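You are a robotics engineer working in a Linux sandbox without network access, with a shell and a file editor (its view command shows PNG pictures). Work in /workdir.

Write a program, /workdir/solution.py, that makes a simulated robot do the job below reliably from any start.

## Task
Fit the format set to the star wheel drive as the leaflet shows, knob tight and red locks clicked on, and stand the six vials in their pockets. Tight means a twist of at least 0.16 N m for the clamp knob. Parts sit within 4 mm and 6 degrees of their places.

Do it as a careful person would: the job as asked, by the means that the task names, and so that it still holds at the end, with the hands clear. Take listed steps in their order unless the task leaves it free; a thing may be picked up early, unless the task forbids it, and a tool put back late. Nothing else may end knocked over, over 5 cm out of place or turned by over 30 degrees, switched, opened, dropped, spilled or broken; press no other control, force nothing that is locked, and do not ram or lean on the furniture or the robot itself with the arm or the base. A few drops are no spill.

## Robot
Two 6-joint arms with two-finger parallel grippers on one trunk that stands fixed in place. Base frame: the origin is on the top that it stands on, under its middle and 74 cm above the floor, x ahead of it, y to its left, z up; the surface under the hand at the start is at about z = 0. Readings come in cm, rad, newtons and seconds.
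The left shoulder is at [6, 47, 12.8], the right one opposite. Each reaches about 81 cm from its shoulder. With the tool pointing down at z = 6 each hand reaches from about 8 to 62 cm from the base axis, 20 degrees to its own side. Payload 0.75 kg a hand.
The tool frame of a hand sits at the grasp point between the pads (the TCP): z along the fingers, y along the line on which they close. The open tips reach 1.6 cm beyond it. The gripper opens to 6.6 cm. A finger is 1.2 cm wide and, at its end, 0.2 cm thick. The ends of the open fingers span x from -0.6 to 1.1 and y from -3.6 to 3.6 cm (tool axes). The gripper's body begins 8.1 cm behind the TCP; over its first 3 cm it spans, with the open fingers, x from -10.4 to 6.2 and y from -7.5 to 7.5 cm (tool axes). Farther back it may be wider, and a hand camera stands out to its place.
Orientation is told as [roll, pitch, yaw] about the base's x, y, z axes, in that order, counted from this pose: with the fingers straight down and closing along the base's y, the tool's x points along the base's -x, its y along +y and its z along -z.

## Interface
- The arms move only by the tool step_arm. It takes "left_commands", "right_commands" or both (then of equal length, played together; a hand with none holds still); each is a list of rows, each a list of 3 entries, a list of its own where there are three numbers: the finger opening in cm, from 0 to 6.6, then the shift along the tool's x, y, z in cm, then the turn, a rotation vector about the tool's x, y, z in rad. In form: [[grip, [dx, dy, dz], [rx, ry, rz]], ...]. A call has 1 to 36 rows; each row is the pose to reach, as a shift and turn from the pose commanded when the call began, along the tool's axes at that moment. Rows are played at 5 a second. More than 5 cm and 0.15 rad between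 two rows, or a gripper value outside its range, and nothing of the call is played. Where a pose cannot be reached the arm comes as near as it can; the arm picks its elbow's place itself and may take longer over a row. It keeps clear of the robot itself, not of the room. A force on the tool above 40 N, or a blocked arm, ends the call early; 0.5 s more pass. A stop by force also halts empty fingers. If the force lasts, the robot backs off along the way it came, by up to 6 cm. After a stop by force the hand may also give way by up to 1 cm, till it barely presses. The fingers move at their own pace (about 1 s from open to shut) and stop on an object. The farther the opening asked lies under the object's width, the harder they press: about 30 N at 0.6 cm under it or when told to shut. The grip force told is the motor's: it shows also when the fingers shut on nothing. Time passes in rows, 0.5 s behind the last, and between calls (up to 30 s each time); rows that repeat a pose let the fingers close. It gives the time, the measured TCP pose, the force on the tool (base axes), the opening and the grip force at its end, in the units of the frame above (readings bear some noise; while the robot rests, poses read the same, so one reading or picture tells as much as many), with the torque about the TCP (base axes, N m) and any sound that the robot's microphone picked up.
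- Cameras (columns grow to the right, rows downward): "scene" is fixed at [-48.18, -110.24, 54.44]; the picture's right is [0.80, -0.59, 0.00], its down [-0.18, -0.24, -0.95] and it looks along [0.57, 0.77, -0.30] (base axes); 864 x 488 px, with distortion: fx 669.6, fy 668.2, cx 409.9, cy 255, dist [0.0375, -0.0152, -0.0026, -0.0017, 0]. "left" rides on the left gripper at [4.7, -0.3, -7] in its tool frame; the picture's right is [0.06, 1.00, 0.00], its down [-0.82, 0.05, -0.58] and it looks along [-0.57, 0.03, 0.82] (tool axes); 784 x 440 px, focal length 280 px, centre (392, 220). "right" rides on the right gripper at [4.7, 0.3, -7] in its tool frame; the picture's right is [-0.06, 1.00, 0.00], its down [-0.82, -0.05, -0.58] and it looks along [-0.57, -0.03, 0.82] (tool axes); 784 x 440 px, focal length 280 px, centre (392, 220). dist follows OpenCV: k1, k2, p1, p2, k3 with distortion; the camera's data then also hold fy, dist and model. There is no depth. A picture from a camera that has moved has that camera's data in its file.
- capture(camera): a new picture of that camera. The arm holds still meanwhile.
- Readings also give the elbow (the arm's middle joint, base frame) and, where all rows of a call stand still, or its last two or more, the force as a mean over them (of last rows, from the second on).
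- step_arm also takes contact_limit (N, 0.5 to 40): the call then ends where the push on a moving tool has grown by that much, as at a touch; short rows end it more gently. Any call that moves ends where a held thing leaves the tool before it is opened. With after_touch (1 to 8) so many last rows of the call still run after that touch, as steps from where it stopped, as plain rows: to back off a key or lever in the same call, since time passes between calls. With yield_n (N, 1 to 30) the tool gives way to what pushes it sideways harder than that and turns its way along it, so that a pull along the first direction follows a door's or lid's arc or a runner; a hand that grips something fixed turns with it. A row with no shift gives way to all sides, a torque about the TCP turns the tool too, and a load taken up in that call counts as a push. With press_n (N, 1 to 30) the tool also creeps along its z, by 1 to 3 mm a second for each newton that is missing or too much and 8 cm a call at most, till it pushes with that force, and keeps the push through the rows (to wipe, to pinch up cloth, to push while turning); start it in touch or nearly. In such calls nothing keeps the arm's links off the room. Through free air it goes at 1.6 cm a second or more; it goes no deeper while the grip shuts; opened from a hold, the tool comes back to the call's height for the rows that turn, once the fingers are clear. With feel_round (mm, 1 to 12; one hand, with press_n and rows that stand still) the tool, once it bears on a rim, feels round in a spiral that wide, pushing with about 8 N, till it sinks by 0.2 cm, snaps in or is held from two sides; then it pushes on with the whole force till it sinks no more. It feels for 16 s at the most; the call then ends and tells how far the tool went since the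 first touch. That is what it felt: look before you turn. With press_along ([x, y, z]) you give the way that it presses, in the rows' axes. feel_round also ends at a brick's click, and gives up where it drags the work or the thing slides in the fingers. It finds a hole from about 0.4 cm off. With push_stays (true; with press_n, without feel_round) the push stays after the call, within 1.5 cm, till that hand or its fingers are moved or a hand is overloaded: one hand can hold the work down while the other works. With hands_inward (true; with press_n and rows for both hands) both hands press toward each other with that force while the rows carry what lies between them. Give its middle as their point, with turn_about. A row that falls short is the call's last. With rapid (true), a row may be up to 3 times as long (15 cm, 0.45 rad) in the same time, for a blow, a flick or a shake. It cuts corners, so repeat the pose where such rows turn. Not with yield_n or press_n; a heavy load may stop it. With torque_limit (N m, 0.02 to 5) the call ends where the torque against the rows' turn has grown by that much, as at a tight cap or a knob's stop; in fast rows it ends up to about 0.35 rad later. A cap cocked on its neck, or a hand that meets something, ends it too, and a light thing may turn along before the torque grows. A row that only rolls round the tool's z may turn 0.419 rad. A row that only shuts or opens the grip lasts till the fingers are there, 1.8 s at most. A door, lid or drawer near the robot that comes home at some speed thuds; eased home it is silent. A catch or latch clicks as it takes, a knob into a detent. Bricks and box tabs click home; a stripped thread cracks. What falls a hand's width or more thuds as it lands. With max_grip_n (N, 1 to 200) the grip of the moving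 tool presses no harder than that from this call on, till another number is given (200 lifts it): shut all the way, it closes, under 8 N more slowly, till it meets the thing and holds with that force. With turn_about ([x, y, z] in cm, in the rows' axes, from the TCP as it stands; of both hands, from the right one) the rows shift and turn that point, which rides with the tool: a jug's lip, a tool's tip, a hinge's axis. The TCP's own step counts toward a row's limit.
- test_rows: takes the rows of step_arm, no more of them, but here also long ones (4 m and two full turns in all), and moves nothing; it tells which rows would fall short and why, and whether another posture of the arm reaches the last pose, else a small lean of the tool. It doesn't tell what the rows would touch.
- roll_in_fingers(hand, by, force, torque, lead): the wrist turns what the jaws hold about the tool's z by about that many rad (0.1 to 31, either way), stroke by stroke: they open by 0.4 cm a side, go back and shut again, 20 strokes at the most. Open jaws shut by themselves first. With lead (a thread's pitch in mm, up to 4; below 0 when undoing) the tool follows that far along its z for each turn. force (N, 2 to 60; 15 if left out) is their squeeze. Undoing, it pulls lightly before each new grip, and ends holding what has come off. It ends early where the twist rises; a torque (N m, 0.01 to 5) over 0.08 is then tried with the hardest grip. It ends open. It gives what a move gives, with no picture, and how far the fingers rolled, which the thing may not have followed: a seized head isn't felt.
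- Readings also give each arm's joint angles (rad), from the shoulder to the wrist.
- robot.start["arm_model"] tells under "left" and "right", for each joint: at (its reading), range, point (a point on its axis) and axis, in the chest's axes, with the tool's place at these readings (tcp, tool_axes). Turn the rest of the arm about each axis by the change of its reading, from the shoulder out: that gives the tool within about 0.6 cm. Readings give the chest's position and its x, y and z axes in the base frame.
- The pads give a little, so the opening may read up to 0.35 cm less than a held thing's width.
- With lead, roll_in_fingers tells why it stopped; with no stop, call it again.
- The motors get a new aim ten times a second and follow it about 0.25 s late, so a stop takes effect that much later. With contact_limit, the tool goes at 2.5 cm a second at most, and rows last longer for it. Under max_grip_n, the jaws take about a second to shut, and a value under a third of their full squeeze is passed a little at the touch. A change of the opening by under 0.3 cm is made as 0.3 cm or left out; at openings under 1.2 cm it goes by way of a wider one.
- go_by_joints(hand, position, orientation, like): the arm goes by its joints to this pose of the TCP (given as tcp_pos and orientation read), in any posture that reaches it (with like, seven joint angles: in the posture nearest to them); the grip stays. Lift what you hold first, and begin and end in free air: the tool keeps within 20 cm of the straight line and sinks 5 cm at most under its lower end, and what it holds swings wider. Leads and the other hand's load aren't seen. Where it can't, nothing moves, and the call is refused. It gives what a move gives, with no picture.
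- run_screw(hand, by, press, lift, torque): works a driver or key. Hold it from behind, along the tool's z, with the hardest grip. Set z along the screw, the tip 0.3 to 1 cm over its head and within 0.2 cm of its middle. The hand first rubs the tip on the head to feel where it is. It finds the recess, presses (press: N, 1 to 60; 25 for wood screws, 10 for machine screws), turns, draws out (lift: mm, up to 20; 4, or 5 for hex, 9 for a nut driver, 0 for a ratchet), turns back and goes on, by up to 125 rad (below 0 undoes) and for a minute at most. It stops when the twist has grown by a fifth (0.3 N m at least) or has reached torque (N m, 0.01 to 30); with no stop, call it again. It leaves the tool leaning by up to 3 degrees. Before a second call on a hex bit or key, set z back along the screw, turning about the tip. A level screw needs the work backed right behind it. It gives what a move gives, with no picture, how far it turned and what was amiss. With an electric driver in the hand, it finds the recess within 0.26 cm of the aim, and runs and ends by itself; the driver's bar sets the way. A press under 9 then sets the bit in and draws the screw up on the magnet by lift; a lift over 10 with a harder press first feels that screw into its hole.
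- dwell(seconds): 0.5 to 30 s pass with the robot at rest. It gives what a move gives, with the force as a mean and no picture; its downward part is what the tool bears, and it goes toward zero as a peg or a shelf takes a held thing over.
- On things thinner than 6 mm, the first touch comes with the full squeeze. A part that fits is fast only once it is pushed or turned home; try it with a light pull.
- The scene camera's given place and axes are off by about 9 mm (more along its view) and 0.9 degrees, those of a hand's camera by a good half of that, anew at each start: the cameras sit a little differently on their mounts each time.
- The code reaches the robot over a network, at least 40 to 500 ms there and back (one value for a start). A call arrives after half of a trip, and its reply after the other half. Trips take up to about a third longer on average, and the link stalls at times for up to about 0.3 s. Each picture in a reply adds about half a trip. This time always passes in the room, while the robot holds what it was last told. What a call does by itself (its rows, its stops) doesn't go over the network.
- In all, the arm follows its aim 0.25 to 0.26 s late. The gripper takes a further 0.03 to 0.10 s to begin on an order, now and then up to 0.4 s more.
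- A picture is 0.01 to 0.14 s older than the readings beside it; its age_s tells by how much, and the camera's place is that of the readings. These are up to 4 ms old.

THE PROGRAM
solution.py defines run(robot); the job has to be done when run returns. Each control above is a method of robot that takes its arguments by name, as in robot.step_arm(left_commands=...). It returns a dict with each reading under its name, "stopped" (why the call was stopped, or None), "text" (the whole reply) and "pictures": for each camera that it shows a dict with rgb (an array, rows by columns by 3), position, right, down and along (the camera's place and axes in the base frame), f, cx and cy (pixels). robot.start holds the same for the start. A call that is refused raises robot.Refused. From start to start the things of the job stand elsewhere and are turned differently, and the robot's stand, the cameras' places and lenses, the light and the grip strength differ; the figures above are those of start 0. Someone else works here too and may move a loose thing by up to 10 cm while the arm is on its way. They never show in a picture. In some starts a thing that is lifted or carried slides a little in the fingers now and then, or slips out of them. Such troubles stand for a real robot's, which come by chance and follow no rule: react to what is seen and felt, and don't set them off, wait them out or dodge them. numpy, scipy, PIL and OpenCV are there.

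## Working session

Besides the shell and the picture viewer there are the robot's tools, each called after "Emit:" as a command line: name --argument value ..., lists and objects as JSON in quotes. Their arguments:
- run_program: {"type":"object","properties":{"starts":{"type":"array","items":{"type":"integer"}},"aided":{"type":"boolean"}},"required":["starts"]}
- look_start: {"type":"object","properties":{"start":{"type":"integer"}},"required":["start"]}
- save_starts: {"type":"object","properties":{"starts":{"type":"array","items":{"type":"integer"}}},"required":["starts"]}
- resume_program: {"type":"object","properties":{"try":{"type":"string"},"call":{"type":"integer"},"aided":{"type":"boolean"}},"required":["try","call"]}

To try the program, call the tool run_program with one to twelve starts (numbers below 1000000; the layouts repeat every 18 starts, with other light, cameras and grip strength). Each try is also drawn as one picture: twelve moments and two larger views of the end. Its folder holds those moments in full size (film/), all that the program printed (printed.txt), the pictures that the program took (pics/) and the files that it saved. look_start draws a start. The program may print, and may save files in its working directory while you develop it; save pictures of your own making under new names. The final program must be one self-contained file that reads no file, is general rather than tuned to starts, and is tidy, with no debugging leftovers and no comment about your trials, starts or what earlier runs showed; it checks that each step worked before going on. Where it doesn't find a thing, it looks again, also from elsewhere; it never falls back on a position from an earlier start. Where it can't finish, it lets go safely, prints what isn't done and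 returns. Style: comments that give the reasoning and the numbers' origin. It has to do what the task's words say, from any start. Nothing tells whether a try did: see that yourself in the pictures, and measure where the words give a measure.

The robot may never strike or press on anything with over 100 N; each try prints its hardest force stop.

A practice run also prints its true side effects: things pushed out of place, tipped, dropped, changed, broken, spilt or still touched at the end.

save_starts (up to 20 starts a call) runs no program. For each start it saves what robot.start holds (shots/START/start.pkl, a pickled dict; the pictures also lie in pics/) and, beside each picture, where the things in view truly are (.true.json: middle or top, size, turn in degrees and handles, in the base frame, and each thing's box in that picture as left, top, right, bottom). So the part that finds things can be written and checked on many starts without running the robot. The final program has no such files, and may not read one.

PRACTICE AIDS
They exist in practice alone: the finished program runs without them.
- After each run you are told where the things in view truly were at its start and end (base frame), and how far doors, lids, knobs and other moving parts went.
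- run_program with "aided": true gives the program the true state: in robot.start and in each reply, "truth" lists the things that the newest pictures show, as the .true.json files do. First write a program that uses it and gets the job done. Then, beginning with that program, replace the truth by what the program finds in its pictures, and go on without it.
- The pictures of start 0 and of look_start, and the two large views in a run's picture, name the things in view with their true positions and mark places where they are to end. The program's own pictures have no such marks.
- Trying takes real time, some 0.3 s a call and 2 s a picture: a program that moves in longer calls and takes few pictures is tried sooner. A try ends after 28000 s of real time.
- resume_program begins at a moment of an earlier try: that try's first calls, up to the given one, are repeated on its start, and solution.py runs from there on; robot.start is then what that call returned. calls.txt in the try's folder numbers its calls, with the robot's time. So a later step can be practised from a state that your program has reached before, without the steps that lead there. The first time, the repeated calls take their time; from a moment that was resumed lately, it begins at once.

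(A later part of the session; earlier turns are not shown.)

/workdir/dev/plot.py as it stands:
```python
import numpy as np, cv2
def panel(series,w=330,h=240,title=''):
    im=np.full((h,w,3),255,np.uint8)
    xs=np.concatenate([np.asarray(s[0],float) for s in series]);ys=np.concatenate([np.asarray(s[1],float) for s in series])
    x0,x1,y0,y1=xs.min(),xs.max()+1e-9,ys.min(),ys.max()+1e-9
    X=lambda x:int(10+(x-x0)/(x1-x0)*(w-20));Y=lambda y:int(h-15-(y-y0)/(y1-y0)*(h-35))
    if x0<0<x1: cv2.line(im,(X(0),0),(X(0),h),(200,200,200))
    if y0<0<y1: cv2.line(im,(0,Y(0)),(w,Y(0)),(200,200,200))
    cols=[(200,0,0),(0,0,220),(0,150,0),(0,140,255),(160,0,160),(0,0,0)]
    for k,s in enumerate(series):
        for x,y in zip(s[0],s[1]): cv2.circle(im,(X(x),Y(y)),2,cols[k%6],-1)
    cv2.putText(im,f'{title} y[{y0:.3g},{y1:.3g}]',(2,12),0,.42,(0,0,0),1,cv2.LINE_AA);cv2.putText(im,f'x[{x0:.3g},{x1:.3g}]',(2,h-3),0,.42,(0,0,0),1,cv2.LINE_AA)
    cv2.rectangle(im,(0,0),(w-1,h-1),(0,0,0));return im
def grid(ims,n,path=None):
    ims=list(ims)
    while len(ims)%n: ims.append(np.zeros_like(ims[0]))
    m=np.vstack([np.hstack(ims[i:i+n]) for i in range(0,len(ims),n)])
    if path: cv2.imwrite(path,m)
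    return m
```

```bash
cd /workdir; cat src/e_arm.py src/d_vision.py
```

```text
# ---------------------------------------------------------------- the arms

OPEN = 6.6
JOINTS = [0, 1, 3, 4, 5, 6]   # the third of the seven readings is a joint that these arms don't have


class Trouble(Exception):
    """A step didn't work; it may be tried again."""


class Arm:
    """One arm. Its joints are counted alike for both arms: waist, shoulder, elbow, roll, pitch, roll.

    The motors' readings are off by a constant angle in each joint, and the camera sits a little off on
    its mount. Calibration finds both; every pose that goes in or out here is a true one.
    """

    def __init__(self, robot, name):
        self.robot, self.name = robot, name
        self.side = 1 if name == 'left' else -1
        model, chest = robot.start['arm_model'][name], np.array(robot.start['chest position'])
        shoulder, elbow, wrist = np.array(model['point'])[[1, 3, 5]]
        self.shoulder = shoulder + chest
        self.upper, self.fore, self.hand = norm(elbow - shoulder), norm(wrist - elbow), norm(model['tcp'] - wrist)
        self.crank = np.arccos((elbow - shoulder)[2] / self.upper) - model['at'][1]
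        self.limits = np.array(model['range'])[JOINTS]
        s = self.side
        axes = np.array([[0.06 * s, -0.818, -0.573], [0.998, 0.049 * s, 0.035 * s], [0, -0.574, 0.819]])
        self.given_mount = pose([4.7, -0.3 * s, -7], rot(rotvec(axes)))
        self.errors = np.zeros(17)     # 6 joint offsets, the camera's nudge on its mount, the base's shift and lean
        self.biases = []               # of the TCP readings against the poses that come with the pictures
        self.grey = None               # the table's colour in this arm's camera
        self.grip = OPEN
        self.load = self.hold = self.width = None      # the thing in the fingers, its pose in tool axes, its width
        self.heard = ''                # the sounds since this was last emptied
        self.read(robot.start)
        self.lag = np.zeros(6)         # how far each joint's command leads its reading

    # -- kinematics

    def forward(self, q):
        base = rz(q[0])
        R = base @ ry(q[1] + q[2])
        wrist = self.shoulder + base @ ry(q[1] + self.crank) @ UP * self.upper + R[:, 2] * self.fore
        R = R @ rz(q[3]) @ ry(q[4]) @ rz(q[5])
        return pose(wrist + R[:, 2] * self.hand, R)

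    def inverse(self, T):
        """The joints for a pose, elbow up and wrist unflipped; too far a pose gets the stretched arm."""
        w = T[:3, 3] - T[:3, 2] * self.hand - self.shoulder
        a, b = self.upper, self.fore
        d = np.clip(norm(w), 5, a + b - 0.01)
        upper = np.arctan2(norm(w[:2]), w[2]) - np.arccos((a * a + d * d - b * b) / (2 * a * d))
        q = [heading(w), upper - self.crank, np.arccos((d * d - a * a - b * b) / (2 * a * b)) + self.crank]
        R = (rz(q[0]) @ ry(q[1] + q[2])).T @ T[:3, :3]
        return np.r_[q, np.arctan2(R[1, 2], R[0, 2]), np.arccos(np.clip(R[2, 2], -1, 1)), np.arctan2(R[2, 1], -R[2, 0])]

    def base(self, errors):
        return pose(self.shoulder + errors[12:15], rot([*errors[15:], 0])) @ pose(-self.shoulder)

    def tool_at(self, q, errors=None):
        errors = self.errors if errors is None else errors
        return self.base(errors) @ self.forward(q + errors[:6])

    def mount(self, errors=None):
        return nudge(self.given_mount, (self.errors if errors is None else errors)[6:12])

    def joints_for(self, T):
        return self.inverse(inv(self.base(self.errors)) @ T) - self.errors[:6]

    def stretch(self, T):
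        """The wrist's distance from the shoulder; the arm is straight at 60.6."""
        return norm(T[:3, 3] - T[:3, 2] * self.hand - self.shoulder)

    def reaches(self, T, stretch=57.5):
        """Near full stretch the joints' friction reads as 30 N and more, and the hand can't be guided."""
        if self.stretch(T) > stretch:
            return False
        q = self.joints_for(T)
        return bool((q > self.limits[:, 0] + 0.1).all() and (q < self.limits[:, 1] - 0.1).all()
                    and q[4] > 0.3 and abs(q[3]) < 1.6 and self.elbow_is_clear(q))

    def elbow_is_clear(self, q, slack=0.0):
        """A folded arm leans back. On the left a wall stands beside the table, so there the block at the
        top of the upper arm (10 cm wide, 5 deep) stays within 13 cm of the shoulder."""
        corners = np.array([[-2.5, 5, 32.5], [-2.5, -5, 32.5]]) @ (rz(q[0]) @ ry(q[1])).T
        return self.side < 0 or corners[:, 1].max() < 13 + slack

    @property
    def tool(self):
        return self.tool_at(self.q)

    @property
    def held(self):
        """The pose of the thing in the fingers."""
        return self.tool @ self.hold

    @property
    def grips(self):
        """Whether the fingers stand as wide as the thing: the pads give by up to 0.35 cm."""
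        return -0.65 < self.opening - self.width < 0.5

    # -- readings

    def read(self, reply):
        roll, pitch, yaw = reply[self.name + '_orientation']
        self.reading = pose(reply[self.name + '_tcp_pos'], rz(yaw) @ ry(pitch) @ rx(roll) @ ry(pi))
        bias = np.median(self.biases, 0) if self.biases else np.zeros(6)
        self.q = self.inverse(nudge(self.reading, bias))
        self.opening = reply[self.name + '_opening']
        self.twist = float(np.dot(reply[self.name + '_ft_torque'], -self.reading[:3, 2]))     # against a clockwise roll
        self.heard += reply.get('heard') or ''

    def look(self):
        picture = self.robot.capture(camera=self.name)['pictures'][self.name]
        axes = np.array([picture['right'], picture['down'], picture['along']]).T
        read = pose(picture['position'], rot(rotvec(axes))) @ inv(self.given_mount)
        self.biases.append(gap(read, self.reading))
        view = View(picture, None)
        view.arm, view.q, view.opening = self, self.inverse(read), self.opening
        return self.place(view)

    def place(self, view):
        """Gives one of this arm's views its pose, by what is known of the errors now."""
        view.tool = self.tool_at(view.q)
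        view.camera = view.tool @ self.mount()
        view.block_fingers(view.tool, view.opening)
        return view

    # -- motion

    def play_band(self, q):
        """How far each joint's command must lead for it to move down and up: its friction, as measured.

        The shoulder's grows with the reach, as it then carries more.
        """
        reach = self.upper * sin(q[1] + self.crank) + self.fore * sin(q[1] + q[2])
        shoulder = (-0.012 - 0.0007 * max(reach - 28, -8), 0.014 - 0.0002 * (reach - 28))
        return np.array([[-0.003, shoulder[0], -0.009, -0.003, -0.004, -0.004],
                         [0.003, shoulder[1], 0.007, 0.003, 0.004, 0.004]])

    def leads(self, path):
        """The commands that make the joints follow a path, and the last one's lead."""
        turned_at, lag, commands = self.q, self.lag, []
        for q in path:
            low, high = self.play_band(q)
            moved = q - turned_at
            wanted = np.where(moved > 0.001, high, np.where(moved < -0.001, low, lag))
            lag = lag + np.clip(wanted - lag, -0.02, 0.02) if len(commands) < len(path) - 1 else wanted
            turned_at = np.where(abs(moved) > 0.001, q, turned_at)
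            commands.append(q + lag)
        return commands, lag

    def play(self, rows, command, **options):
        reply = self.robot.step_arm(**{self.name + '_commands': rows}, **options)
        self.read(reply)
        # After a stop the robot commands the pose that it measures.
        self.lag = np.zeros(6) if reply['stopped'] else command - self.q
        return reply

    def send(self, commands):
        """Plays rows that lead to these commanded joints, counted from the present command."""
        back = inv(self.forward(self.q + self.lag))
        steps = [back @ self.forward(q) for q in commands]
        return self.play([[float(self.grip), T[:3, 3].tolist(), rotvec(T[:3, :3]).tolist()] for T in steps], commands[-1])

    def follow(self, path):
        """Goes through free air along these joints, one set a row, with the friction allowed for."""
        while len(path):
            # A call has 36 rows at most, and a row's rotation vector can't pass half a turn.
            turns = [norm(gap(self.forward(q), self.reading)[3:]) for q in path[:35]]
            n = next((k for k, turn in enumerate(turns) if turn > 2.8), len(turns))
            part, path, begin = path[:n], path[n:], self.q
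            commands, lag = self.leads(part)
            reply = self.send(commands if len(path) else commands + commands[-1:])
            if reply['stopped'] or norm(gap(self.forward(self.q), self.forward(part[-1]))[:3]) > 3:
                raise Trouble(f'the {self.name} arm was held up ({reply["stopped"]})')
            # A joint that has moved stands at the edge of its band, wherever the command was thought to be.
            slid = (abs(self.q - begin) > 0.006) & ((self.q - begin) * lag > 0)
            self.lag = np.where(slid, lag, np.clip(self.lag, *self.play_band(self.q)))

    def rows_between(self, at, length, turn, speed):
        """Joints along at(0..1), eased in and out, at no more than speed cm and 0.12 rad a row."""
        n = int(1.2 * max(length / speed, turn / 0.12)) + 1
        t = np.arange(1, n + 1) / n
        return [at(s) for s in t - 0.2 * sin(2 * pi * t) / (2 * pi)]

    def line(self, begin, goal, speed=2.5):
        """The joints on the straight way between two poses."""
        step = gap(goal, begin)
        return self.rows_between(lambda s: self.joints_for(nudge(begin, step * s)),
                                 norm(step[:3]), norm(step[3:]), speed)

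    def move(self, goal, speed=2.5):
        self.follow(self.line(self.tool, goal, speed))

    def swing(self, begin, end):
        """The joints on the way between two sets, never lower than the straight line between their ends."""
        heights = [self.tool_at(q)[2, 3] for q in (begin, end)]

        def at(s):
            q = begin + (end - begin) * s
            T = self.tool_at(q)
            return self.joints_for(lifted(T, max(0, heights[0] + (heights[1] - heights[0]) * s - T[2, 3])))

        way = [self.tool_at(at(s)) for s in np.linspace(0, 1, 13)]
        steps = np.array([gap(a, b) for a, b in zip(way, way[1:])])
        return self.rows_between(at, 12 * norm(steps[:, :3], axis=1).max(), 12 * norm(steps[:, 3:], axis=1).max(), 3.4)

        self.grip = opening
        return self.send([self.q + self.lag])

    def sink(self, goal, speed):
        """Goes straight toward a pose that may lie beyond a touch. Each cm beyond it presses with about 5 N."""
        return self.send(self.leads(self.line(self.tool, goal, speed))[0])

    def push(self, depth):
        """Lowers the command by depth cm more."""
        command = self.tool_at(self.q + self.lag)
        return self.send([self.joints_for(lifted(command, -depth * k / 3)) for k in (1, 2, 3)])

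    def relax(self):
        """Takes the push off, so that the hand stays where it is when the fingers open."""
        eased = np.clip(self.lag, *self.play_band(self.q))
        return self.send([self.q + self.lag + (eased - self.lag) * k / 2 for k in (1, 2)])

    def rub(self, reach, rows, twist):
        """Scans a patch reach cm to every side while the push stays on: the waist sweeps, the wrist shakes.

        The shoulder and the elbow stick and then jump, so they are left out. The commands go 1.6 times as
        far, as the soft joints follow only in part.
        """
        k = np.arange(1, rows + 1)
        steps = np.zeros((rows, 6))
        steps[:, 0] = 1.6 * reach / norm((self.tool[:3, 3] - self.shoulder)[:2]) * sin(2 * pi * k / rows)
        steps[:, 4] = (1.6 * reach / self.hand + 0.004) * np.array([0, 1, 1, 0, -1, -1])[k % 6]
        steps[:, 5] = twist * sin(2 * pi * k / 9)
        return self.send(self.q + self.lag + steps)

    def roll(self, angle, pace, **options):
        """Turns the last joint alone, by pace rad a row. Above 0 is clockwise, seen along the fingers."""
        turns = np.linspace(0, angle, int(abs(angle) / pace) + 2)[1:]
        rows = [[float(self.grip), [0, 0, 0], [0, 0, turn]] for turn in turns.tolist()]
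        return self.play(rows, self.q + self.lag + np.eye(6)[5] * angle, **options)


# ---------------------------------------------------------------- pictures

class View:
    """A hand camera's picture with the camera's corrected pose."""

    def __init__(self, picture, camera):
        self.rgb = np.ascontiguousarray(picture['rgb'])
        self.smooth = cv2.GaussianBlur(self.rgb.astype(np.float32), (0, 0), 0.6)
        self.f, self.centre = picture['f'], np.array([picture['cx'], picture['cy']])
        self.camera = camera
        self.blocked = np.zeros(self.rgb.shape[:2], bool)

    @property
    def eye(self):
        return self.camera[:3, 3]

    def block_fingers(self, tool, opening):
        """Marks the pixels that the hand's own fingers cover: they fill the lower corners."""
        mask = np.zeros(self.blocked.shape, np.uint8)
        for side in (-1, 1):
            corners = self.project(apply(tool, (FINGER_OUTLINE + [0, opening / 2, 0]) * [1, side, 1]))
            knuckle, tip_outer, tip_near, tip_far, root = corners
            down = tip_far + (root - tip_far) * 8
            outline = [knuckle + [side * 2000, -20], knuckle + [0, -12], knuckle, tip_outer, tip_near, tip_far,
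                       down, down + [side * 2000, 0]]
            cv2.fillPoly(mask, [np.round(outline).astype(np.int32)], 1)
        self.blocked = cv2.dilate(mask, np.ones((7, 7), np.uint8)) > 0

    def project(self, points):
        q = (np.asarray(points, float) - self.eye) @ self.camera[:3, :3]
        return q[..., :2] / np.maximum(q[..., 2:], 0.01) * self.f + self.centre

    def rays(self, pixels):
        xy = (np.asarray(pixels, float) - self.centre) / self.f
        return np.concatenate([xy, np.ones(xy.shape[:-1] + (1,))], -1) @ self.camera[:3, :3].T

    def on_plane(self, pixels, z):
        d = self.rays(pixels)
        return self.eye + d * (z - self.eye[2]) / np.minimum(d[..., 2:], -1e-3)

    def shows(self, pixels):
        """Which pixels lie in the picture and off the fingers."""
        u, v = np.moveaxis(np.round(np.clip(pixels, -9, 9999)).astype(int), -1, 0)
        rows, columns = self.blocked.shape
        inside = (u > 2) & (u < columns - 3) & (v > 2) & (v < rows - 3)
        return inside & ~self.blocked[np.clip(v, 0, rows - 1), np.clip(u, 0, columns - 1)]

    def trace(self, X, edges):
        """Where the edges of a model at X lie in the picture, and their normals there."""
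        points = apply(X, edges[..., :3])
        pixels = self.project(points)
        along = self.project(points + 0.01 * edges[..., 3:] @ X[:3, :3].T) - pixels
        along /= norm(along, axis=-1)[..., None] + 1e-12
        return pixels, along[..., ::-1] * [-1, 1]

    def sample(self, pixels):
        pixels = pixels.astype(np.float32)
        return cv2.remap(self.smooth, pixels[..., 0], pixels[..., 1], cv2.INTER_LINEAR,
                         borderMode=cv2.BORDER_REPLICATE)

    def find_edges(self, pixels, normals, spread):
        """How far along each normal the likeliest colour step lies, and its weight from 0 to 1."""
        s = np.arange(-2 * spread - 2.5, 2 * spread + 2.6, 0.5)
        line = pixels[:, None] + s[:, None] * normals[:, None]
        side = (normals[:, ::-1] * [-1, 1])[:, None]
        left, middle, right = (self.sample(line + k * side) for k in (-1, 0, 1))
        mean = (left + middle + right) / 3
        step = norm(mean[:, 4:] - mean[:, :-4], axis=2) / 2
        # A step that runs along the normal instead of across it belongs to another edge.
        step = np.maximum(step - 0.5 * norm(right - left, axis=2)[:, 2:-2] / 2, 0)
        a, b, c, s = step[:, :-2], step[:, 1:-1], step[:, 2:], s[3:-3]
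        score = np.where((b >= a) & (b > c), b / (b + 8) * np.exp(-0.5 * (s / spread) ** 2), 0)
        i, j = np.arange(len(pixels)), score.argmax(1)
        a, b, c = a[i, j], b[i, j], c[i, j]
        shift = s[j] + 0.5 * np.clip(0.5 * (a - c) / (a - 2 * b + c - 1e-9), -1, 1)
        # The cameras' grain makes steps of up to about 3 grey levels a pixel.
        return shift, np.where(score[i, j] > 0, b ** 2 / (b ** 2 + 16), 0)

    def coloured(self, ranges):
        """Which pixels have a colour in these ranges (see Kind), or lie next to one that has."""
        r, g, b = np.moveaxis((self.smooth + 1) / self.arm.grey, 2, 0)
        # The surroundings are the median over a third of the picture's height, with the fingers made grey.
        coarse = np.where(self.blocked, self.arm.grey[1], self.smooth[..., 1])[::8, ::8].astype(np.uint8)
        around = cv2.resize(cv2.medianBlur(coarse, 19), g.shape[::-1]) + 1.0
        values = np.dstack([(r + g + b) / 3, r / g, b / g, self.smooth[..., 1] / around])[..., :len(ranges)]
        mask = ((values > ranges[:, 0]) & (values < ranges[:, 1])).all(2) & ~self.blocked
        return cv2.dilate(mask.astype(np.uint8), np.ones((3, 3), np.uint8)) > 0

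    def indices(self, pixels):
        """Rows and columns for these pixels, and which of them show; the others get row and column 0."""
        seen = self.shows(pixels)
        u, v = np.moveaxis(np.round(pixels * seen[..., None]).astype(int), -1, 0)
        return (v, u), seen

    @functools.lru_cache(2)
    def edge_maps(self, slack):
        """For 8 normal directions: the strength of the best such edge within slack pixels, from 0 to 1."""
        image = cv2.GaussianBlur(self.smooth, (0, 0), 0.8)
        gx, gy = cv2.Sobel(image, -1, 1, 0) / 8, cv2.Sobel(image, -1, 0, 1) / 8
        kernel = cv2.getStructuringElement(cv2.MORPH_ELLIPSE, (2 * slack + 1,) * 2)
        maps = []
        for a in np.arange(8) * pi / 8:
            across = norm(gx * np.float32(cos(a)) + gy * np.float32(sin(a)), axis=2)
            along = norm(gy * np.float32(cos(a)) - gx * np.float32(sin(a)), axis=2)
            step = np.maximum(across - 2 * along, 0) * ~self.blocked
            maps.append(cv2.dilate((step ** 2 / (step ** 2 + 16)).astype(np.float32), kernel))
        return np.array(maps)


class Fit:
    """A model's pose X fitted to the edges in some views.

    sigma is how far the guess may be off (3 shifts, 3 turns, along axes). quality is the share of the
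    model's edge points that found an edge within a pixel, and info the pictures' own certainty.
    """

    def __init__(self, views, model, guess, sigma, screens=(), spreads=(4, 3, 2, 1.5, 1), start=None, axes=np.eye(3)):
        self.X = guess if start is None else start
        axes = np.kron(np.eye(2), axes)
        prior = axes @ np.diag(1 / np.asarray(sigma, float) ** 2) @ axes.T
        self.quality, self.count, self.info = 0.0, 0, np.zeros((6, 6))
        for k, spread in enumerate(spreads):
            if k in (0, len(spreads) - 2):
                edges = [visible_edges(model, self.X, view.eye, screens) for view in views]
            parts = [self._measure(view, e, spread) for view, e in zip(views, edges)]
            J, shift, weight = (np.concatenate(column) for column in zip(*parts))
            if len(shift) < 10:
                self.quality = 0.0
                return
            step = np.zeros(6)
            for _ in range(5):
                miss = shift - J @ step
                # Neighbouring points err together, so each counts as if it were 1 px off.
                w = weight / (1 + (miss / (0.6 * spread)) ** 2)
                self.info = J.T @ (J * w[:, None])
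                step = np.linalg.solve(self.info + prior, J.T @ (w * shift) + prior @ gap(guess, self.X))
            self.X = nudge(self.X, step)
            self.count = len(shift)
            self.quality = float(np.mean(weight * np.exp(-0.5 * ((shift - J @ step) / 0.7) ** 2)))

    def _measure(self, view, edges, spread):
        pixels, normals = view.trace(self.X, edges)
        k = view.shows(pixels)
        if not k.any():
            return np.zeros((0, 6)), np.zeros(0), np.zeros(0)
        pixels, normals, arms = pixels[k], normals[k], edges[k, :3] @ self.X[:3, :3].T
        depth = (arms + self.X[:3, 3] - view.eye) @ view.camera[:3, 2]
        pull = np.c_[normals * view.f, -(normals * (pixels - view.centre)).sum(1)] / depth[:, None]
        pull = pull @ view.camera[:3, :3].T
        return (np.c_[pull, np.cross(arms, pull)], *view.find_edges(pixels, normals, spread))


def edge_scores(view, edges, poses, slack):
    """For each of many poses: the share of a model's edge points that meet an edge in the picture."""
    maps, scores = view.edge_maps(slack), []
    for batch in np.array_split(poses, len(poses) // 500 + 1):
        turned = batch[:, :3, :3].transpose(0, 2, 1)
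        world = np.concatenate([edges[:, :3] @ turned + batch[:, None, :3, 3], edges[:, 3:] @ turned], 2)
        pixels, normals = view.trace(np.eye(4), world)
        index, seen = view.indices(pixels)
        way = np.round(np.arctan2(normals[..., 1], normals[..., 0]) / (pi / 8)).astype(int) % 8
        # A hidden point counts a little, about as much as one that meets an edge by chance.
        scores.append(np.where(seen, maps[(way, *index)], 0.3).mean(1))
    return np.concatenate(scores)


def best_places(view, model, poses, slack, keep):
    """Those of many poses at which the model meets most edges. The poses must show it from about the same side."""
    poses = np.array(poses)
    scores = edge_scores(view, visible_edges(model, poses[len(poses) // 2], view.eye), poses, slack)
    return poses[np.argsort(-scores)[:keep]]
```

```bash
cd /workdir; cat src/c_parts.py src/g_bench.py
```

```text
# ---------------------------------------------------------------- the parts
# Sizes were measured from close pictures, to about 0.1 mm. The drive's frame has its origin on the
# table under the shaft, and its y toward a guide.

PLATE_TOP = 1.2
SHAFT_TOP, STUD_TOP = 5.9, 8.5
KNOB_START, KNOB_HOME = 8.0, 7.25      # where the knob's thread takes, and where it meets the washer
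POST_SHOULDER, POST_TOP = 2.78, 5.38
POSTS = rectangle(5.78, 7.4)
PLATE = ([Prism(rectangle(9.09, 12.36), 0, PLATE_TOP, pitch=1.2, edges='top'),
          Prism(rectangle(0.697, 0.697), PLATE_TOP, SHAFT_TOP, pitch=0.45),
          Cylinder(0.386, SHAFT_TOP, STUD_TOP, edges='top sides')]
         + [Cylinder(0.797, PLATE_TOP, POST_SHOULDER, c, pitch=0.45) for c in POSTS]
         + [Cylinder(0.392, POST_SHOULDER, POST_TOP, c, edges='top sides') for c in POSTS]
         + [Cylinder(0.2, PLATE_TOP, PLATE_TOP + 0.04, c, edges='top') for c in rectangle(8.03, 11.34)])
POCKET_CIRCLE, GUIDE_CIRCLE = 6.41, 9.39


def star(outer=6.81, pocket=1.65):
    """A wheel's outline: eight round pockets in a disc, the first one on the x axis."""
    mouth = np.arccos((outer ** 2 + POCKET_CIRCLE ** 2 - pocket ** 2) / (2 * outer * POCKET_CIRCLE))
    lip = np.arccos((outer ** 2 - POCKET_CIRCLE ** 2 - pocket ** 2) / (2 * POCKET_CIRCLE * pocket))
    one = np.vstack([polar(pocket, np.linspace(-lip, lip - 2 * pi, 13)) + [POCKET_CIRCLE, 0],
                     polar(outer, np.linspace(mouth, pi / 4 - mouth, 4)[1:-1])])
    return np.vstack([one @ rz(k * pi / 4)[:2, :2].T for k in range(8)])


def band(n):
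    """A guide's outline, with the origin in the middle of the band and x away from the wheel."""
    angles = np.linspace(-0.978, 0.978, n)
    return np.vstack([polar(10.71, angles), polar(8.07, angles[::-1])]) - [GUIDE_CIRCLE, 0]


def lobes():
    angles = np.arange(72) * 2 * pi / 72
    return polar((1.98 + 0.17 * cos(6 * angles))[:, None], angles)


def dots(radius, z, n, first=0.0):
    return np.c_[polar(radius, first + np.arange(n) * 2 * pi / n), np.full(n, z)]


class Kind:
    """A kind of part. Its frame has the origin under its middle, and z up as it is fitted.

    model gives its edges and solid its bulk; it looks the same after a turn by period (0: after any turn).
    The points in marks show its colour: ranges of brightness, red to green and blue to green, each against
    the table's grey, and for white parts of brightness against the surroundings. leans are the angles of its axis at which it may lie besides upright.
    The fingers take it where it is width wide, at the height hold, which lies depth behind their tips;
    they come from one of the directions in grips.
    """

    def __init__(self, name, count, model, marks, colour, leans=(), period=0.0, solid=None,
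                 width=0, hold=0, depth=0, grips=range(0, 360, 15)):
        self.name, self.count, self.model, self.solid = name, count, model, solid or model
        self.marks, self.colour, self.leans, self.period = marks, np.array(colour), leans, period
        self.width, self.hold, self.depth, self.grips = width, hold, depth, np.radians(grips)
        self.skin = np.vstack([prism.skin() for prism in self.solid])
        self.height, self.radius = self.skin[:, 2].max(), norm(self.skin[:, :2], axis=1).max()

    def lowest(self, X):
        points = apply(X, self.skin)
        return points[points[:, 2].argmin()]


GREY = [(0.85, 1.25), (0.72, 1.2)]
PROPPED = (0.3, 0.5)     # a flat part with one edge on the plate or the board

RING = Kind('bronze ring', 1, [Cylinder(2.19, 0, 0.76, holes=[circle(1.03)], pitch=0.25)],
            dots(1.6, 0.7, 8), [(0.2, 2), (1.2, 1.9), (0, 0.72)], leans=PROPPED,
            width=4.4, hold=0.47, depth=0.35)
WASHER = Kind('washer', 1, [Cylinder(1.885, 0, 0.76, holes=[circle(0.425)], pitch=0.2)],
              dots(1.15, 0.7, 6), [(0.3, 3), *GREY], leans=PROPPED,
              width=3.8, hold=0.47, depth=0.35)
WHEEL = Kind('star wheel', 2,
             [Prism(star(), 0, 0.79, pitch=0.5), Cylinder(2.05, 0.79, 2.2, holes=[rectangle(0.72, 0.72)])],
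             np.vstack([dots(1.5, 2.1, 4), dots(5.8, 0.7, 8, pi / 8)]), [(0.2, 2), (0, 0.85), (1.3, 9)], period=pi / 2,
             width=4.1, hold=1.55, depth=0.55)
GUIDE = Kind('guide', 2,
             [Prism(band(33), 0, 1.4, [circle(0.41, (7.4 - GUIDE_CIRCLE, y), 16) for y in (-5.78, 5.78)])],
             np.c_[polar(GUIDE_CIRCLE, np.array([0, -0.85, 0.85, -0.5, 0.5, -0.25, 0.25])) - [GUIDE_CIRCLE, 0], [1.4] * 7],
             [(0.7, 3), *GREY, (1.1, 99)], period=2 * pi,
             width=2.64, hold=0.8, depth=0.55, grips=(45, 65, 90, 115, 135, 225, 245, 270, 295, 315))
# On its side the knob rests on two lobes, alone or with the edge of its boss, which gives 68 degrees.
KNOB = Kind('knob', 1, [Prism(lobes(), 1.9, 3.1, pitch=0.25), Cylinder(1.125, 0, 1.9, holes=[circle(0.39)], pitch=0.25)],
            np.vstack([[0, 0, 2.5], [0, 0, 0.6], dots(1.5, 2.5, 6)]), [(0, 0.8), *GREY], leans=(1.19, pi / 2, pi), period=pi / 3,
            width=4.0, hold=2.5, depth=0.55, grips=range(0, 360, 30))
LOCK = Kind('lock', 4,
            [Cylinder(1.087, 0, 1.82, holes=[circle(0.41)], pitch=0.2), Cylinder(0.81, 1.82, 2.17, pitch=0.2, edges='top')],
            np.vstack([[0, 0, 1.2], dots(0.6, 1.2, 4)]), [(0.15, 2), (1.7, 99), (0.65, 1.5)], leans=(pi / 2, pi),
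            width=2.2, hold=1.1, depth=0.7)
# Of a vial only the cap and the label have clear edges; the rest is glass.
VIAL = Kind('vial', 6, [Cylinder(1.09, 7.5, 7.8, pitch=0.2), Cylinder(1.52, 2.0, 4.66)],
            np.vstack([[0, 0, 7.7], dots(0.7, 7.7, 4)]), [(0.25, 2), (0, 0.78), (0, 0.82)], leans=(pi / 2,),
            solid=[Cylinder(1.5, 0, 6.5), Cylinder(1.1, 6.5, 7.8)], width=3.0, hold=5.1, depth=0.7)
KINDS = [WHEEL, GUIDE, RING, LOCK, VIAL, KNOB, WASHER]     # those that are hardest to mistake come first

# What else stands on the table: the leaflet, an A3 card that leans back 25 degrees on a stand (its
# frame lies at the middle of its foot), and a black board.
LEAFLET_TOP = 29.7 * np.array([sin(0.44), 0, cos(0.44)])
LEAFLET = [Wires([([0, -21, 0.2], [0, 21, 0.2], 40)] + [([0, y, 0.2], LEAFLET_TOP + [0, y, 0], 25) for y in (-21, 21)])]
LEAFLET_BULK = [Prism([[0, 0], [20, 0], [14, 27.5], [12.6, 27.5]], -21, 21)]   # drawn from the side
BOARD = Kind('board', 1, [Prism(rectangle(11, 4), 0, 1.2, pitch=0.8), Cylinder(0.95, 1.2, 1.75, (7.5, 0)), Cylinder(0.38, 1.2, 1.75)],
             np.c_[np.vstack([[[-3, 0], [3, 0]], rectangle(10, 3), rectangle(5, 3)]), [1.2] * 10], [(0, 0.7), *GREY], period=2 * pi)

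# The corners of a finger's outline as its own camera sees it, in tool axes, with y counted from the pad.
FINGER_OUTLINE = np.array([[1.58, 1.81, -2.2], [0.83, 0.17, 1.6], [0.83, -0.03, 1.63], [-0.18, 0.0, 1.62],
                           [-1.86, 0.46, -3.0]])
FINGER_TIP = 1.62


def finger_model(opening):
    lines = []
    for side in (-1, 1):
        knuckle, tip_outer, tip_near, tip_far, root = (FINGER_OUTLINE + [0, opening / 2, 0]) * [1, side, 1]
        lines += [(tip_outer, knuckle, 20), (tip_near, tip_far, 8), (tip_far, root, 20)]
    return [Wires(lines)]


@functools.cache
def hand_points(opening):
    """Points on the hand in tool axes, each with the room that it needs. The body is as the task gives it."""
    rows = []
    for z in (FINGER_TIP, 1.0, 0.3, -0.5, -1.3, -2.2, -3.3, -4.5, -6):
        back = FINGER_TIP - z
        for x in np.linspace(-0.2 - 0.36 * back, 0.85 + 0.2 * back, 3):
            for y in (0, min(0.2 + 0.43 * back, 3)):
                rows += [[x, side * (opening / 2 + y), z, 0.06 * back] for side in (-1, 1)]
    for x in np.linspace(-10.4, 6.2, 8):
        for y in np.linspace(-1, 1, 7) * (7.5 if abs(x) < 4 else 3):
            rows += [[x, y, z, 0.7] for z in (-8.1, -11.1, -14)]
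    rows += [[0, 0, z, 6] for z in (-17, -20)]
    return np.array(rows)


# ---------------------------------------------------------------- what stands where

class Thing:
    """A part. While it is lost, X is where it was last known to be, or None."""

    def __init__(self, kind, X=None):
        self.kind, self.X = kind, X
        self.lost, self.sought, self.fitted = X is None, False, False

    @property
    def middle(self):
        return apply(self.X, UP * self.kind.height / 2)


class Seat:
    """Where a part goes on the drive. It is brought in above top, and meets the fit at mouth."""

    def __init__(self, kind, X, mouth, top=None):
        self.kind, self.X, self.mouth, self.top = kind, X, mouth, top or mouth
        self.thing = None


def seats_on(drive):
    """The seats in the leaflet's order."""
    seats = [Seat(kind, lifted(drive, z), SHAFT_TOP, STUD_TOP) for kind, z in ((RING, PLATE_TOP), (WHEEL, 2.0), (WHEEL, 4.2))]
    seats += [Seat(WASHER, lifted(drive, 6.4), STUD_TOP), Seat(KNOB, lifted(drive, KNOB_START), STUD_TOP)]
    seats += [Seat(GUIDE, drive @ pose([0, side * GUIDE_CIRCLE, 2.8], rz(side * pi / 2)), POST_TOP) for side in (1, -1)]
    seats += [Seat(LOCK, drive @ pose([*post, 4.2]), POST_TOP) for post in POSTS]
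    pockets = polar(POCKET_CIRCLE, np.radians([45, 90, 135, -45, -90, -135]))
    return seats + [Seat(VIAL, drive @ pose([*pocket, PLATE_TOP]), 5.0) for pocket in pockets]


class Body:
    """Something in the way: prisms at a pose, and the room to be left around them."""

    def __init__(self, prisms, X, room=0.0):
        self.prisms, self.X, self.room, self.back = prisms, X, room, inv(X)
        corners = np.vstack([np.c_[p.a, np.full(len(p.a), z)] for p in prisms for z in (p.z0, p.z1)])
        self.low, self.high = corners.min(0), corners.max(0)

    def clearance(self, points, needs):
        """The least gap to points that need so much room each; gaps over 3 cm don't matter."""
        local = apply(self.back, points)
        reach = (needs + self.room + 3)[:, None]
        near = ((local > self.low - reach) & (local < self.high + reach)).all(1)
        if not near.any():
            return 3.0
        return min((prism.distance(local[near]) - needs[near]).min() for prism in self.prisms) - self.room


class Bench:
    """The table with all that is known to stand on it."""

    def __init__(self, arms, calibration):
        self.calibration = calibration
        self.things = [Thing(kind) for kind in KINDS for _ in range(kind.count)]
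        self.leaflet = self.board = None
        # The robot itself: a mast that leans back from a round foot, and each arm's plate and waist.
        self.robot = [Body([Cylinder(4.7, 0, 5), Cylinder(3.5, 5, 12)], pose(), 0.6),
                      Body([Cylinder(2.2, 0, 60)], pose([0, 0, 10], ry(-0.42)), 2.5)]
        self.robot += [Body([Cylinder(10.5, 0, 1.2), Cylinder(7.5, 0, 9), Cylinder(6.5, 9, 22)],
                            pose(arm.shoulder * [1, 1, 0]), 0.6) for arm in arms]

    @property
    def drive(self):
        return self.calibration.drive

    def loose(self, kind=None):
        return [t for t in self.things if not t.fitted and kind in (None, t.kind)]

    def known(self, without=None):
        return [t for t in self.things if t.X is not None and t is not without]

    def on_table(self, points, border=0.0):
        """The table is 80 by 120 cm, and the drive stands 37 cm from its far edge."""
        x, y, _ = np.moveaxis(apply(inv(self.drive), points), -1, 0)
        return (x > border - 43) & (x < 37 - border) & (abs(y) < 60 - border)

    def behind_drive(self, point):
        """Once the drive is built up, the hand hardly fits between it and the leaflet."""
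        x, y, _ = apply(inv(self.drive), point)
        return 0 < x < 22 and abs(y) < 13

    def in_the_way(self, thing):
        on_plate = PLATE[0].beside(apply(inv(self.drive) @ thing.X, thing.kind.skin)).min() < -0.5
        return on_plate or self.behind_drive(thing.middle)

    def fixtures(self):
        """Walls stand just beyond the table's far and left edges."""
        bodies = [Body(PLATE[:-4], self.drive),
                  Body([Prism(rectangle(20, 100), 0, 90)], self.drive @ pose([57, 0, 0])),
                  Body([Prism(rectangle(100, 20), 0, 90)], self.drive @ pose([0, 84, 0]))]
        if self.leaflet is not None:
            bodies.append(Body(LEAFLET_BULK, self.leaflet @ pose(R=rx(pi / 2)), 0.3))
        if self.board is not None:
            bodies.append(Body(BOARD.solid, self.board))
        return bodies + self.robot

    def bodies(self, without=None):
        return self.fixtures() + [Body(t.kind.solid, t.X) for t in self.known(without)]

    def relief(self, kind):
        """The heights of the flat tops on which a part of this kind may lie, and a function that looks them up."""
        flat = [(PLATE[:1], self.drive)] + [(BOARD.solid[:1], self.board)] * (self.board is not None)
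        flat += [(t.kind.solid, t.X) for t in self.known() if t.kind in (WHEEL, GUIDE) and t.kind is not kind and not t.lost]
        tops = [(round(X[2, 3] + prism.z1, 1), prism, X) for model, X in flat for prism in model]
        heights = np.zeros((600, 600))     # 4 cells a cm, around the drive

        def cells(points):
            return np.clip((points[:, :2] - self.drive[:2, 3]) * 4 + 300, 0, 599).astype(np.int32)

        for z, prism, X in sorted(tops, key=lambda top: top[0]):
            cv2.fillPoly(heights, [cells(apply(X, np.c_[prism.loops[0], 0 * prism.loops[0][:, 0]]))], z)
        return {0, *(z for z, _, _ in tops)}, lambda points: heights[tuple(cells(points).T[::-1])]

    def in_sight(self, points, eye):
        """Which points lie over the table, near enough for 5 pixels a cm, and not behind the leaflet or the robot."""
        good = self.on_table(points) & (norm(points - eye, axis=1) < 52)
        for body in [body for body in self.fixtures() if body.prisms is LEAFLET_BULK] + self.robot:
            for prism in body.prisms:
                good[good] = ~prism.hides(apply(body.back, points[good]), apply(body.back, eye))
        return good

    def screens(self, without=None):
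        """What may hide a part's edges."""
        return [(PLATE[:-4], self.drive)] + [(t.kind.solid, t.X) for t in self.known(without) if not t.lost]


def clearances(bodies, T, points):
    """The gaps between points (tool axes, with the room that each needs) and the table and each body."""
    placed = apply(T, points[:, :3])
    return np.array([(placed[:, 2] - points[:, 3]).min()] + [body.clearance(placed, points[:, 3]) for body in bodies])
```

```bash
cd /workdir; head -50 runs/017_start0/out.txt | cut -c1-200; echo; head -50 runs/017_start12/out.txt | cut -c1-200; cat dev/lib.py dev/z_log.py
```

```text
survey t184 cpu136 [28.0 -4.0 0.6] missing []
== bronze ring call 66 t184
 take c66 p29 bronz l tilt 20 cost 10 at [45.1 38.2 1.2] to [28.0 -4.0 1.2] seen [-0.0 -1.3 0.5 -0.0 0.0 -0.0] down [-0.4 -2.7 -0.7] open 4.29
  hold p30 q0.82 0.82 [0.1 0.5 -1.2 0.3 0.6 -0.3] open 4.29 z 9.55
  aim q0.88 n56 [0.4 0.0 0.1]
  descend from [0.0 0.9 51.6 -0.0 -0.1 0.3] 5.34[-0.0 -0.4] 4.49 3.59 2.66 1.79 1.40 end [0.5 -0.7 2.0 0.1 0.2 0.1]
  hold p31 q0.71 0.71 [-0.0 0.0 0.2 0.1 -0.5 -0.2] open 4.29 z 1.38
  seen p32  q0.88 n96 [0.7 -0.5 1.7 0.5 0.2 -0.2]
== star wheel call 86 t250
 take c86 p33 star  l tilt 10 cost 3 at [37.0 18.8 -0.0] to [28.0 -4.0 2.0] seen [-0.1 -0.8 1.2 -0.1 -0.3 0.1] down [-1.2 -1.3 0.6] open 4.1
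  hold p34 q0.61 0.61 [-0.7 -1.7 -0.1 0.1 -0.5 0.1] open 4.1 z 9.77
  aim q0.00 n0 [0.0 0.0 0.0]
  descend from [0.9 -0.6 43.1 -0.2 -0.1 0.0] 6.19[1.6 -3.3] R6.12[-0.2 -4.0] R6.11[0.1 -5.3] end [0.1 -5.3 41.1 -1.6 -0.7 -0.1]
  hold p35 q0.62 0.62 [0.1 0.1 -2.1 -0.1 1.4 0.7] open 4.1 z 6.31
  hold p36 q0.58 0.58 [0.0 -0.0 -0.1 -0.0 0.1 -0.0] open 4.1 z 9.67
  aim q0.00 n0 [0.0 0.0 0.0]
  descend from [1.2 -0.5 47.6 -0.5 -0.1 0.5] 6.30[1.8 -3.0] R6.31[0.1 -5.3] R6.30[0.1 -5.2] end [0.1 -5.2 43.0 -1.7 -0.9 -0.3]
  hold p37 q0.58 0.58 [0.4 -0.0 -0.0 0.0 1.4 0.2] open 4.1 z 6.30
  hold p38 q0.56 0.56 [-0.0 -0.0 -0.0 0.0 0.0 -0.0] open 4.1 z 9.67
  aim q0.00 n0 [0.0 0.0 0.0]
  descend from [0.3 0.2 46.5 -0.4 0.0 -0.3] 6.33[2.2 -2.8] R6.30[1.5 -4.0] R6.29[0.4 -5.4] end [0.4 -5.4 42.9 -1.5 -0.8 0.5]
  hold p39 q0.61 0.61 [0.5 0.0 0.0 0.0 1.7 0.1] open 4.1 z 6.28
star wheel: it doesn't go in
  hold p40 q0.52 0.52 [0.1 0.1 -0.0 0.1 -0.1 -0.0] open 4.1 z 3.15
 take c126 p41 star  l tilt 10 cost 4 at [37.0 18.7 0.1] to [28.0 -4.0 2.0] seen [3.3 1.2 -0.1 -0.0 -0.0 -0.3] down [1.4 -1.8 1.0] open 4.1
  hold p42 q0.60 0.61 [-1.0 -0.1 0.0 -0.0 -0.4 0.0] open 4.1 z 9.72
  aim q0.00 n0 [0.0 0.0 0.0]
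  descend from [0.8 -0.9 42.9 -0.1 -0.1 0.1] 6.21[1.4 -2.8] R6.06[1.0 -2.9] R6.03[1.5 -1.8] end [1.5 -1.8 40.3 -1.1 -0.4 -0.1]
  hold p43 q0.21 0.59 [0.9 0.0 -2.7 -1.4 4.3 -6.3] open 4.1 z 6.27
  hold p44 q0.60 0.60 [-0.0 -0.0 0.0 0.0 0.0 -0.0] open 4.1 z 9.74
  aim q0.00 n0 [0.0 0.0 0.0]
  descend from [2.2 0.9 46.6 0.0 -0.3 0.2] 6.31[2.0 -3.0] R6.31[0.2 -5.4] R6.31[0.3 -5.5] end [0.3 -5.5 43.1 -2.2 -0.7 0.1]
  hold p45 q0.60 0.61 [0.7 -0.1 -0.2 -0.0 2.5 0.0] open 4.1 z 6.31
  hold p46 q0.58 0.58 [-0.0 -0.0 -0.0 0.0 0.0 0.0] open 4.1 z 9.58
  aim q0.00 n0 [0.0 0.0 0.0]
  descend from [2.5 0.3 46.9 -0.3 -0.5 0.1] 6.32[1.5 -3.2] R6.32[0.3 -5.1] R6.31[0.3 -5.1] end [0.3 -5.1 43.1 -1.6 -0.6 0.0]
  hold p47 q0.58 0.58 [0.5 0.0 -0.0 0.0 2.1 -0.1] open 4.1 z 6.29
star wheel: it doesn't go in
  hold p48 q0.57 0.57 [0.0 0.1 -0.1 0.2 0.1 0.0] open 4.1 z 3.25
 take c166 p49 star  l tilt 10 cost 4 at [37.3 18.8 0.1] to [28.0 -4.0 2.0] seen [-1.3 -4.8 0.1 0.0 0.1 0.2] down [-1.1 -2.0 0.4] open 4.1
  hold p50 q0.60 0.60 [-0.3 -2.2 -0.2 -0.0 -0.3 -0.1] open 4.1 z 9.74
  aim q0.00 n0 [0.0 0.0 0.0]
  descend from [0.4 0.1 44.5 0.3 -0.4 -0.1] 6.18[0.6 -1.7] R6.12[1.7 -3.2] R6.11[0.1 -5.3] end [0.1 -5.3 41.1 -2.0 -0.4 0.2]
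  hold p51 q0.60 0.60 [0.1 -0.1 -1.9 0.2 1.7 0.0] open 4.1 z 6.29
  hold p52 q0.57 0.57 [0.0 0.0 -0.1 0.1 0.0 0.0] open 4.1 z 9.65
  aim q0.00 n0 [0.0 0.0 0.0]
  descend from [1.7 -0.7 47.3 -0.2 -0.4 -0.3] 6.31[1.8 -1.2] R6.30[2.1 -2.2] R6.28[0.7 -1.3] end [0.7 -1.3 42.8 -1.3 -0.3 1.0]
  hold p53 q0.59 0.59 [1.5 -0.0 -0.2 0.1 4.1 0.3] open 4.1 z 6.26
  hold p54 q0.57 0.57 [0.0 -0.0 -0.0 -0.0 0.0 -0.0] open 4.1 z 9.66
  aim q0.00 n0 [0.0 0.0 0.0]

survey t150 cpu134 [38.0 -4.0 -0.2] missing []
== bronze ring call 64 t150
 take c64 p29 vial r tilt 20 cost 6 at [51.2 -14.6 0.0] to [24.5 4.5 0.0] seen [0.6 1.4 -0.5 -0.1 -0.1 0.0] down [1.9 0.9 0.3] open 2.84
  hold p30 q0.75 0.75 [-1.2 -0.6 -1.0 -0.1 -0.2 0.2] open 2.84 z 2.84
 take c77 p30 bronz l tilt 20 cost 9 at [35.6 44.8 -0.0] to [38.0 -4.0 1.2] seen [0.0 0.0 0.0 0.0 0.0 0.0] down [-38.7 19.8 240.9] open 6.59
bronze ring: the left arm has no clear way
 take c79 p30 bronz l tilt 20 cost 9 at [35.6 44.8 -0.0] to [38.0 -4.0 1.2] seen [0.0 0.0 0.0 0.0 0.0 0.0] down [-34.6 19.1 240.2] open 6.59
bronze ring: the left arm has no clear way
 take c80 p31 bronz l tilt 20 cost 10 at [35.6 44.8 -0.0] to [38.0 -4.0 1.2] seen [1.6 0.2 0.7 0.1 -0.0 -0.0] down [-0.3 -0.8 0.5] open 4.28
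  hold p32 q0.86 0.86 [-0.4 -0.1 -0.7 0.3 0.9 0.1] open 4.28 z 9.19
  aim q0.80 n125 [0.2 -0.1 -0.0]
  descend from [0.7 -0.5 54.9 -0.4 -0.1 -0.1] 5.13[0.1 0.6] 4.14 3.12 2.16 1.32 end [0.3 0.4 1.2 0.2 0.1 0.2]
  hold p33 q0.71 0.72 [0.3 -0.0 -0.3 0.2 0.6 -0.2] open 4.28 z 1.33
  seen p34  q0.82 n94 [0.6 -0.2 0.5 0.1 0.4 0.3]
== star wheel call 99 t246
 take c99 p35 star  l tilt 20 cost 4 at [47.2 18.5 -0.0] to [38.0 -4.0 2.0] seen [1.0 0.2 1.5 -0.0 0.0 -0.0] down [2.2 -1.2 -0.6] open 4.1
  hold p36 q0.57 0.57 [-1.1 -0.5 0.3 0.1 0.1 0.1] open 4.1 z 9.53
  aim q0.74 n68 [0.1 0.5 0.1]
  descend from [0.6 -0.1 48.7 -0.2 -0.3 0.4] 6.21[0.3 -0.9] R6.24[2.6 -3.3] R6.23[2.6 -3.3] end [2.6 -3.3 42.3 -1.5 -0.8 -0.4]
  hold p37 q0.57 0.57 [1.0 -0.0 -0.7 0.3 3.8 0.2] open 4.1 z 6.26
  hold p38 q0.56 0.56 [0.0 0.0 -0.1 -0.0 0.1 0.0] open 4.1 z 9.41
  aim q0.67 n71 [0.1 0.3 0.0]
  descend from [-0.8 -0.6 47.0 -0.3 -0.6 0.2] 6.30[-0.0 -2.6] R6.29[3.0 -3.2] R6.30[0.7 -5.4] end [0.7 -5.4 43.0 -1.7 -0.5 -0.0]
  hold p39 q0.57 0.57 [0.5 -0.0 -0.2 0.0 2.0 0.1] open 4.1 z 6.29
  hold p40 q0.54 0.55 [-0.0 -0.0 -0.0 -0.1 -0.1 -0.0] open 4.1 z 9.76
  aim q0.69 n79 [0.0 0.0 0.0]
  descend from [1.0 -0.6 47.4 -0.4 -0.3 -0.3] 6.29[3.4 -1.1] R6.27[2.4 -3.2] R6.26[2.7 -2.9] end [2.7 -2.9 42.6 -1.3 -1.3 0.4]
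  hold p41 q0.57 0.57 [1.0 -0.0 -0.3 0.3 3.9 0.6] open 4.1 z 6.24
star wheel: it doesn't go in
  hold p42 q0.56 0.56 [0.0 0.0 -0.0 0.0 0.0 -0.0] open 4.1 z 3.61
 take c139 p43 star  l tilt 20 cost 4 at [47.3 18.5 0.1] to [38.0 -4.0 2.0] seen [1.0 -1.4 0.1 0.0 0.0 -0.0] down [1.1 0.4 0.8] open 4.1
  hold p44 q0.56 0.56 [-1.2 0.8 0.3 -0.1 0.2 -0.3] open 4.1 z 9.91
  aim q0.68 n85 [0.2 0.3 0.1]
  descend from [3.7 -0.6 44.8 -0.4 -0.6 0.2] 6.27[3.4 -0.2] R6.24[0.8 -1.2] R6.15[-0.3 -5.7] end [-0.3 -5.7 41.5 -1.6 -0.7 0.1]
  hold p45 q0.58 0.58 [-0.2 0.1 -1.4 0.1 0.9 1.7] open 4.1 z 6.29
  hold p46 q0.56 0.57 [0.0 0.0 -0.0 0.0 0.0 -0.0] open 4.1 z 9.66
  aim q0.71 n76 [0.0 0.4 0.0]
  descend from [0.1 0.1 48.6 -0.4 0.3 0.2] 6.28[2.5 -0.8] R6.28[2.3 -2.6] R6.22[2.9 -3.3] end [2.9 -3.3 42.2 -1.5 -1.4 -0.1]
  hold p47 q0.58 0.58 [1.2 -0.1 -0.7 1.0 4.0 1.6] open 4.1 z 6.24
  hold p48 q0.57 0.57 [0.0 0.0 -0.0 -0.1 0.0 0.0] open 4.1 z 9.43
  aim q0.68 n86 [-0.1 0.3 0.0]
  descend from [2.8 1.7 49.2 -0.3 -0.2 -0.0] 6.31[2.4 -3.4] R6.29[0.8 -5.1] R6.29[0.4 -5.7] end [0.4 -5.7 42.9 -1.7 -1.7 -0.2]
  hold p49 q0.56 0.56 [0.5 -0.0 -0.3 0.2 2.3 0.3] open 4.1 z 6.29
star wheel: it doesn't go in
  hold p50 q0.57 0.57 [0.0 0.0 0.0 0.0 0.0 -0.0] open 4.1 z 3.37
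 take c179 p51 star  l tilt 20 cost 6 at [47.4 18.4 0.1] to [38.0 -4.0 2.0] seen [-0.3 1.4 -0.0 0.0 -0.0 -0.4] down [0.8 0.5 0.7] open 4.1
  hold p52 q0.18 0.55 [0.6 0.7 2.9 -1.0 -0.1 -3.1] open 4.1 z 9.60
  aim q0.70 n84 [0.1 0.5 0.0]
  descend from [0.1 -0.3 42.4 -0.5 -0.2 0.2] 6.24[0.4 -0.7] R6.16[2.0 -3.1] R6.01[0.6 -5.5] end [0.6 -5.5 40.1 -0.9 -0.9 -0.5]
  hold p53 q0.56 0.57 [-0.4 0.0 -2.5 -1.3 1.6 -3.1] open 4.1 z 6.25
import glob,pickle,time,json
exec(''.join(open(f).read() for f in sorted(glob.glob('/workdir/src/[a-y]_*.py'))))
from plot import *
np.set_printoptions(precision=3,suppress=True,linewidth=170)
def campose(p):
    R=np.array([p['right'],p['down'],p['along']]).T; u,s,vt=np.linalg.svd(R); return pose(p['position'],u@vt)
def overlay(v,items,z=2,crop=None,size=None):
    im=cv2.resize(v.rgb[:,:,::-1],None,fx=z,fy=z,interpolation=cv2.INTER_CUBIC)
    for k,(model,X) in enumerate(items):
        E=visible_edges(model,X,v.eye); uv=v.project(apply(X,E[:,:3]))
        for p in uv[v.shows(uv)]: cv2.circle(im,tuple(np.round((p+.5)*z-.5).astype(int).tolist()),1,[(0,255,255),(255,0,255),(0,255,0)][k%3],-1)
    if crop is not None:
        c=v.project(crop)*z; w,h=size; im=cv2.getRectSubPix(im,(w,h),(float(c[0]),float(c[1])))
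    return im
def load(run,start="*"):
    d=glob.glob(f'/workdir/runs/{run:03d}_start{start}')[0]; L=pickle.load(open(d+'/log.pkl','rb')); L['dir']=d
    L['files']=[f for f in sorted(glob.glob(d+'/pics/*.png'),key=lambda f:int(f.split('/')[-1].split('_')[0])) if '/000_' not in f]; return L
def getview(L,i,camera=None):
    m=L['views'][i]; rgb=cv2.imread(L['files'][m['pic']])[:,:,::-1]
    p=L['calls'][m['call']-1][2]['pictures'][m['hand']]; v=View(dict(rgb=rgb,f=p['f'],cx=p['cx'],cy=p['cy']),m['camera']); v.block_fingers(m['tool'],m['opening']); v.tool=m['tool']; v.meta=m
    if camera is not None: v.camera=camera
    return v

class Fake:
    def __init__(s,start): s.start=start


# ---- development logging
import pickle, time, traceback
LOG = dict(calls=[], fits=[], views=[], notes=[])
class Logged:
    def __init__(s, robot):
        s._r = robot; s.start = robot.start; s.Refused = robot.Refused; s.n = 0; s.caps = 0; s.truth = robot.start.get('truth')
        LOG['start'] = s.strip(robot.start)
    def strip(s, r):
        r = dict(r); r['pictures'] = {c: {k: v for k, v in p.items() if k != 'rgb'} for c, p in r.get('pictures', {}).items()}; return r
    def __getattr__(s, name):
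        def call(**k):
            r = getattr(s._r, name)(**k); s.n += 1; s.caps += len(r.get('pictures', {}))
            if r.get('truth') and r.get('pictures'): s.truth = r['truth']
            LOG['calls'].append((name, k, s.strip(r)))
            if r.get('stopped'): print('   [call', s.n, name, 'stopped:', r['stopped'], ']')
            return r
        return call
_look = Arm.look
def look(self):
    v = _look(self); v.id = len(LOG['views'])
    LOG['views'].append(dict(hand=self.name, pic=self.robot.caps - 1, call=self.robot.n, camera=v.camera, tool=v.tool, q=v.q, opening=self.opening, truth=self.robot.truth)); return v
Arm.look = look
_fit = Fit.__init__
def fit_init(self, views, model, guess, sigma, *a, **k):
    _fit(self, views, model, guess, sigma, *a, **k)
    name = next((n for n, m in globals().items() if m is model or (isinstance(m, Kind) and m.model is model)), None)
    if name and all(hasattr(v, 'id') for v in views):
        LOG['fits'].append(dict(views=[v.id for v in views], cams=[v.camera for v in views], model=name, guess=guess, sigma=sigma, X=self.X, q=self.quality, n=self.count))
Fit.__init__ = fit_init
_run = run
def run(robot):
    import builtins; out = open('out.txt', 'w'); globals()['print'] = lambda *a, **k: builtins.print(*a, file=out, flush=True)
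    np.set_printoptions(precision=1, suppress=True, linewidth=200, formatter={'float': lambda x: '%.1f' % x})
    t = time.time(); r = Logged(robot); globals()['ROBOT'] = r
    try:
        _run(r)
    except Exception:
        print(traceback.format_exc()[-1500:])
    finally:
        pickle.dump(LOG, open('log.pkl', 'wb')); builtins.print('real', round(time.time() - t), 's; cpu', round(time.process_time()), 'calls', r.n, 'pics', r.caps)
```

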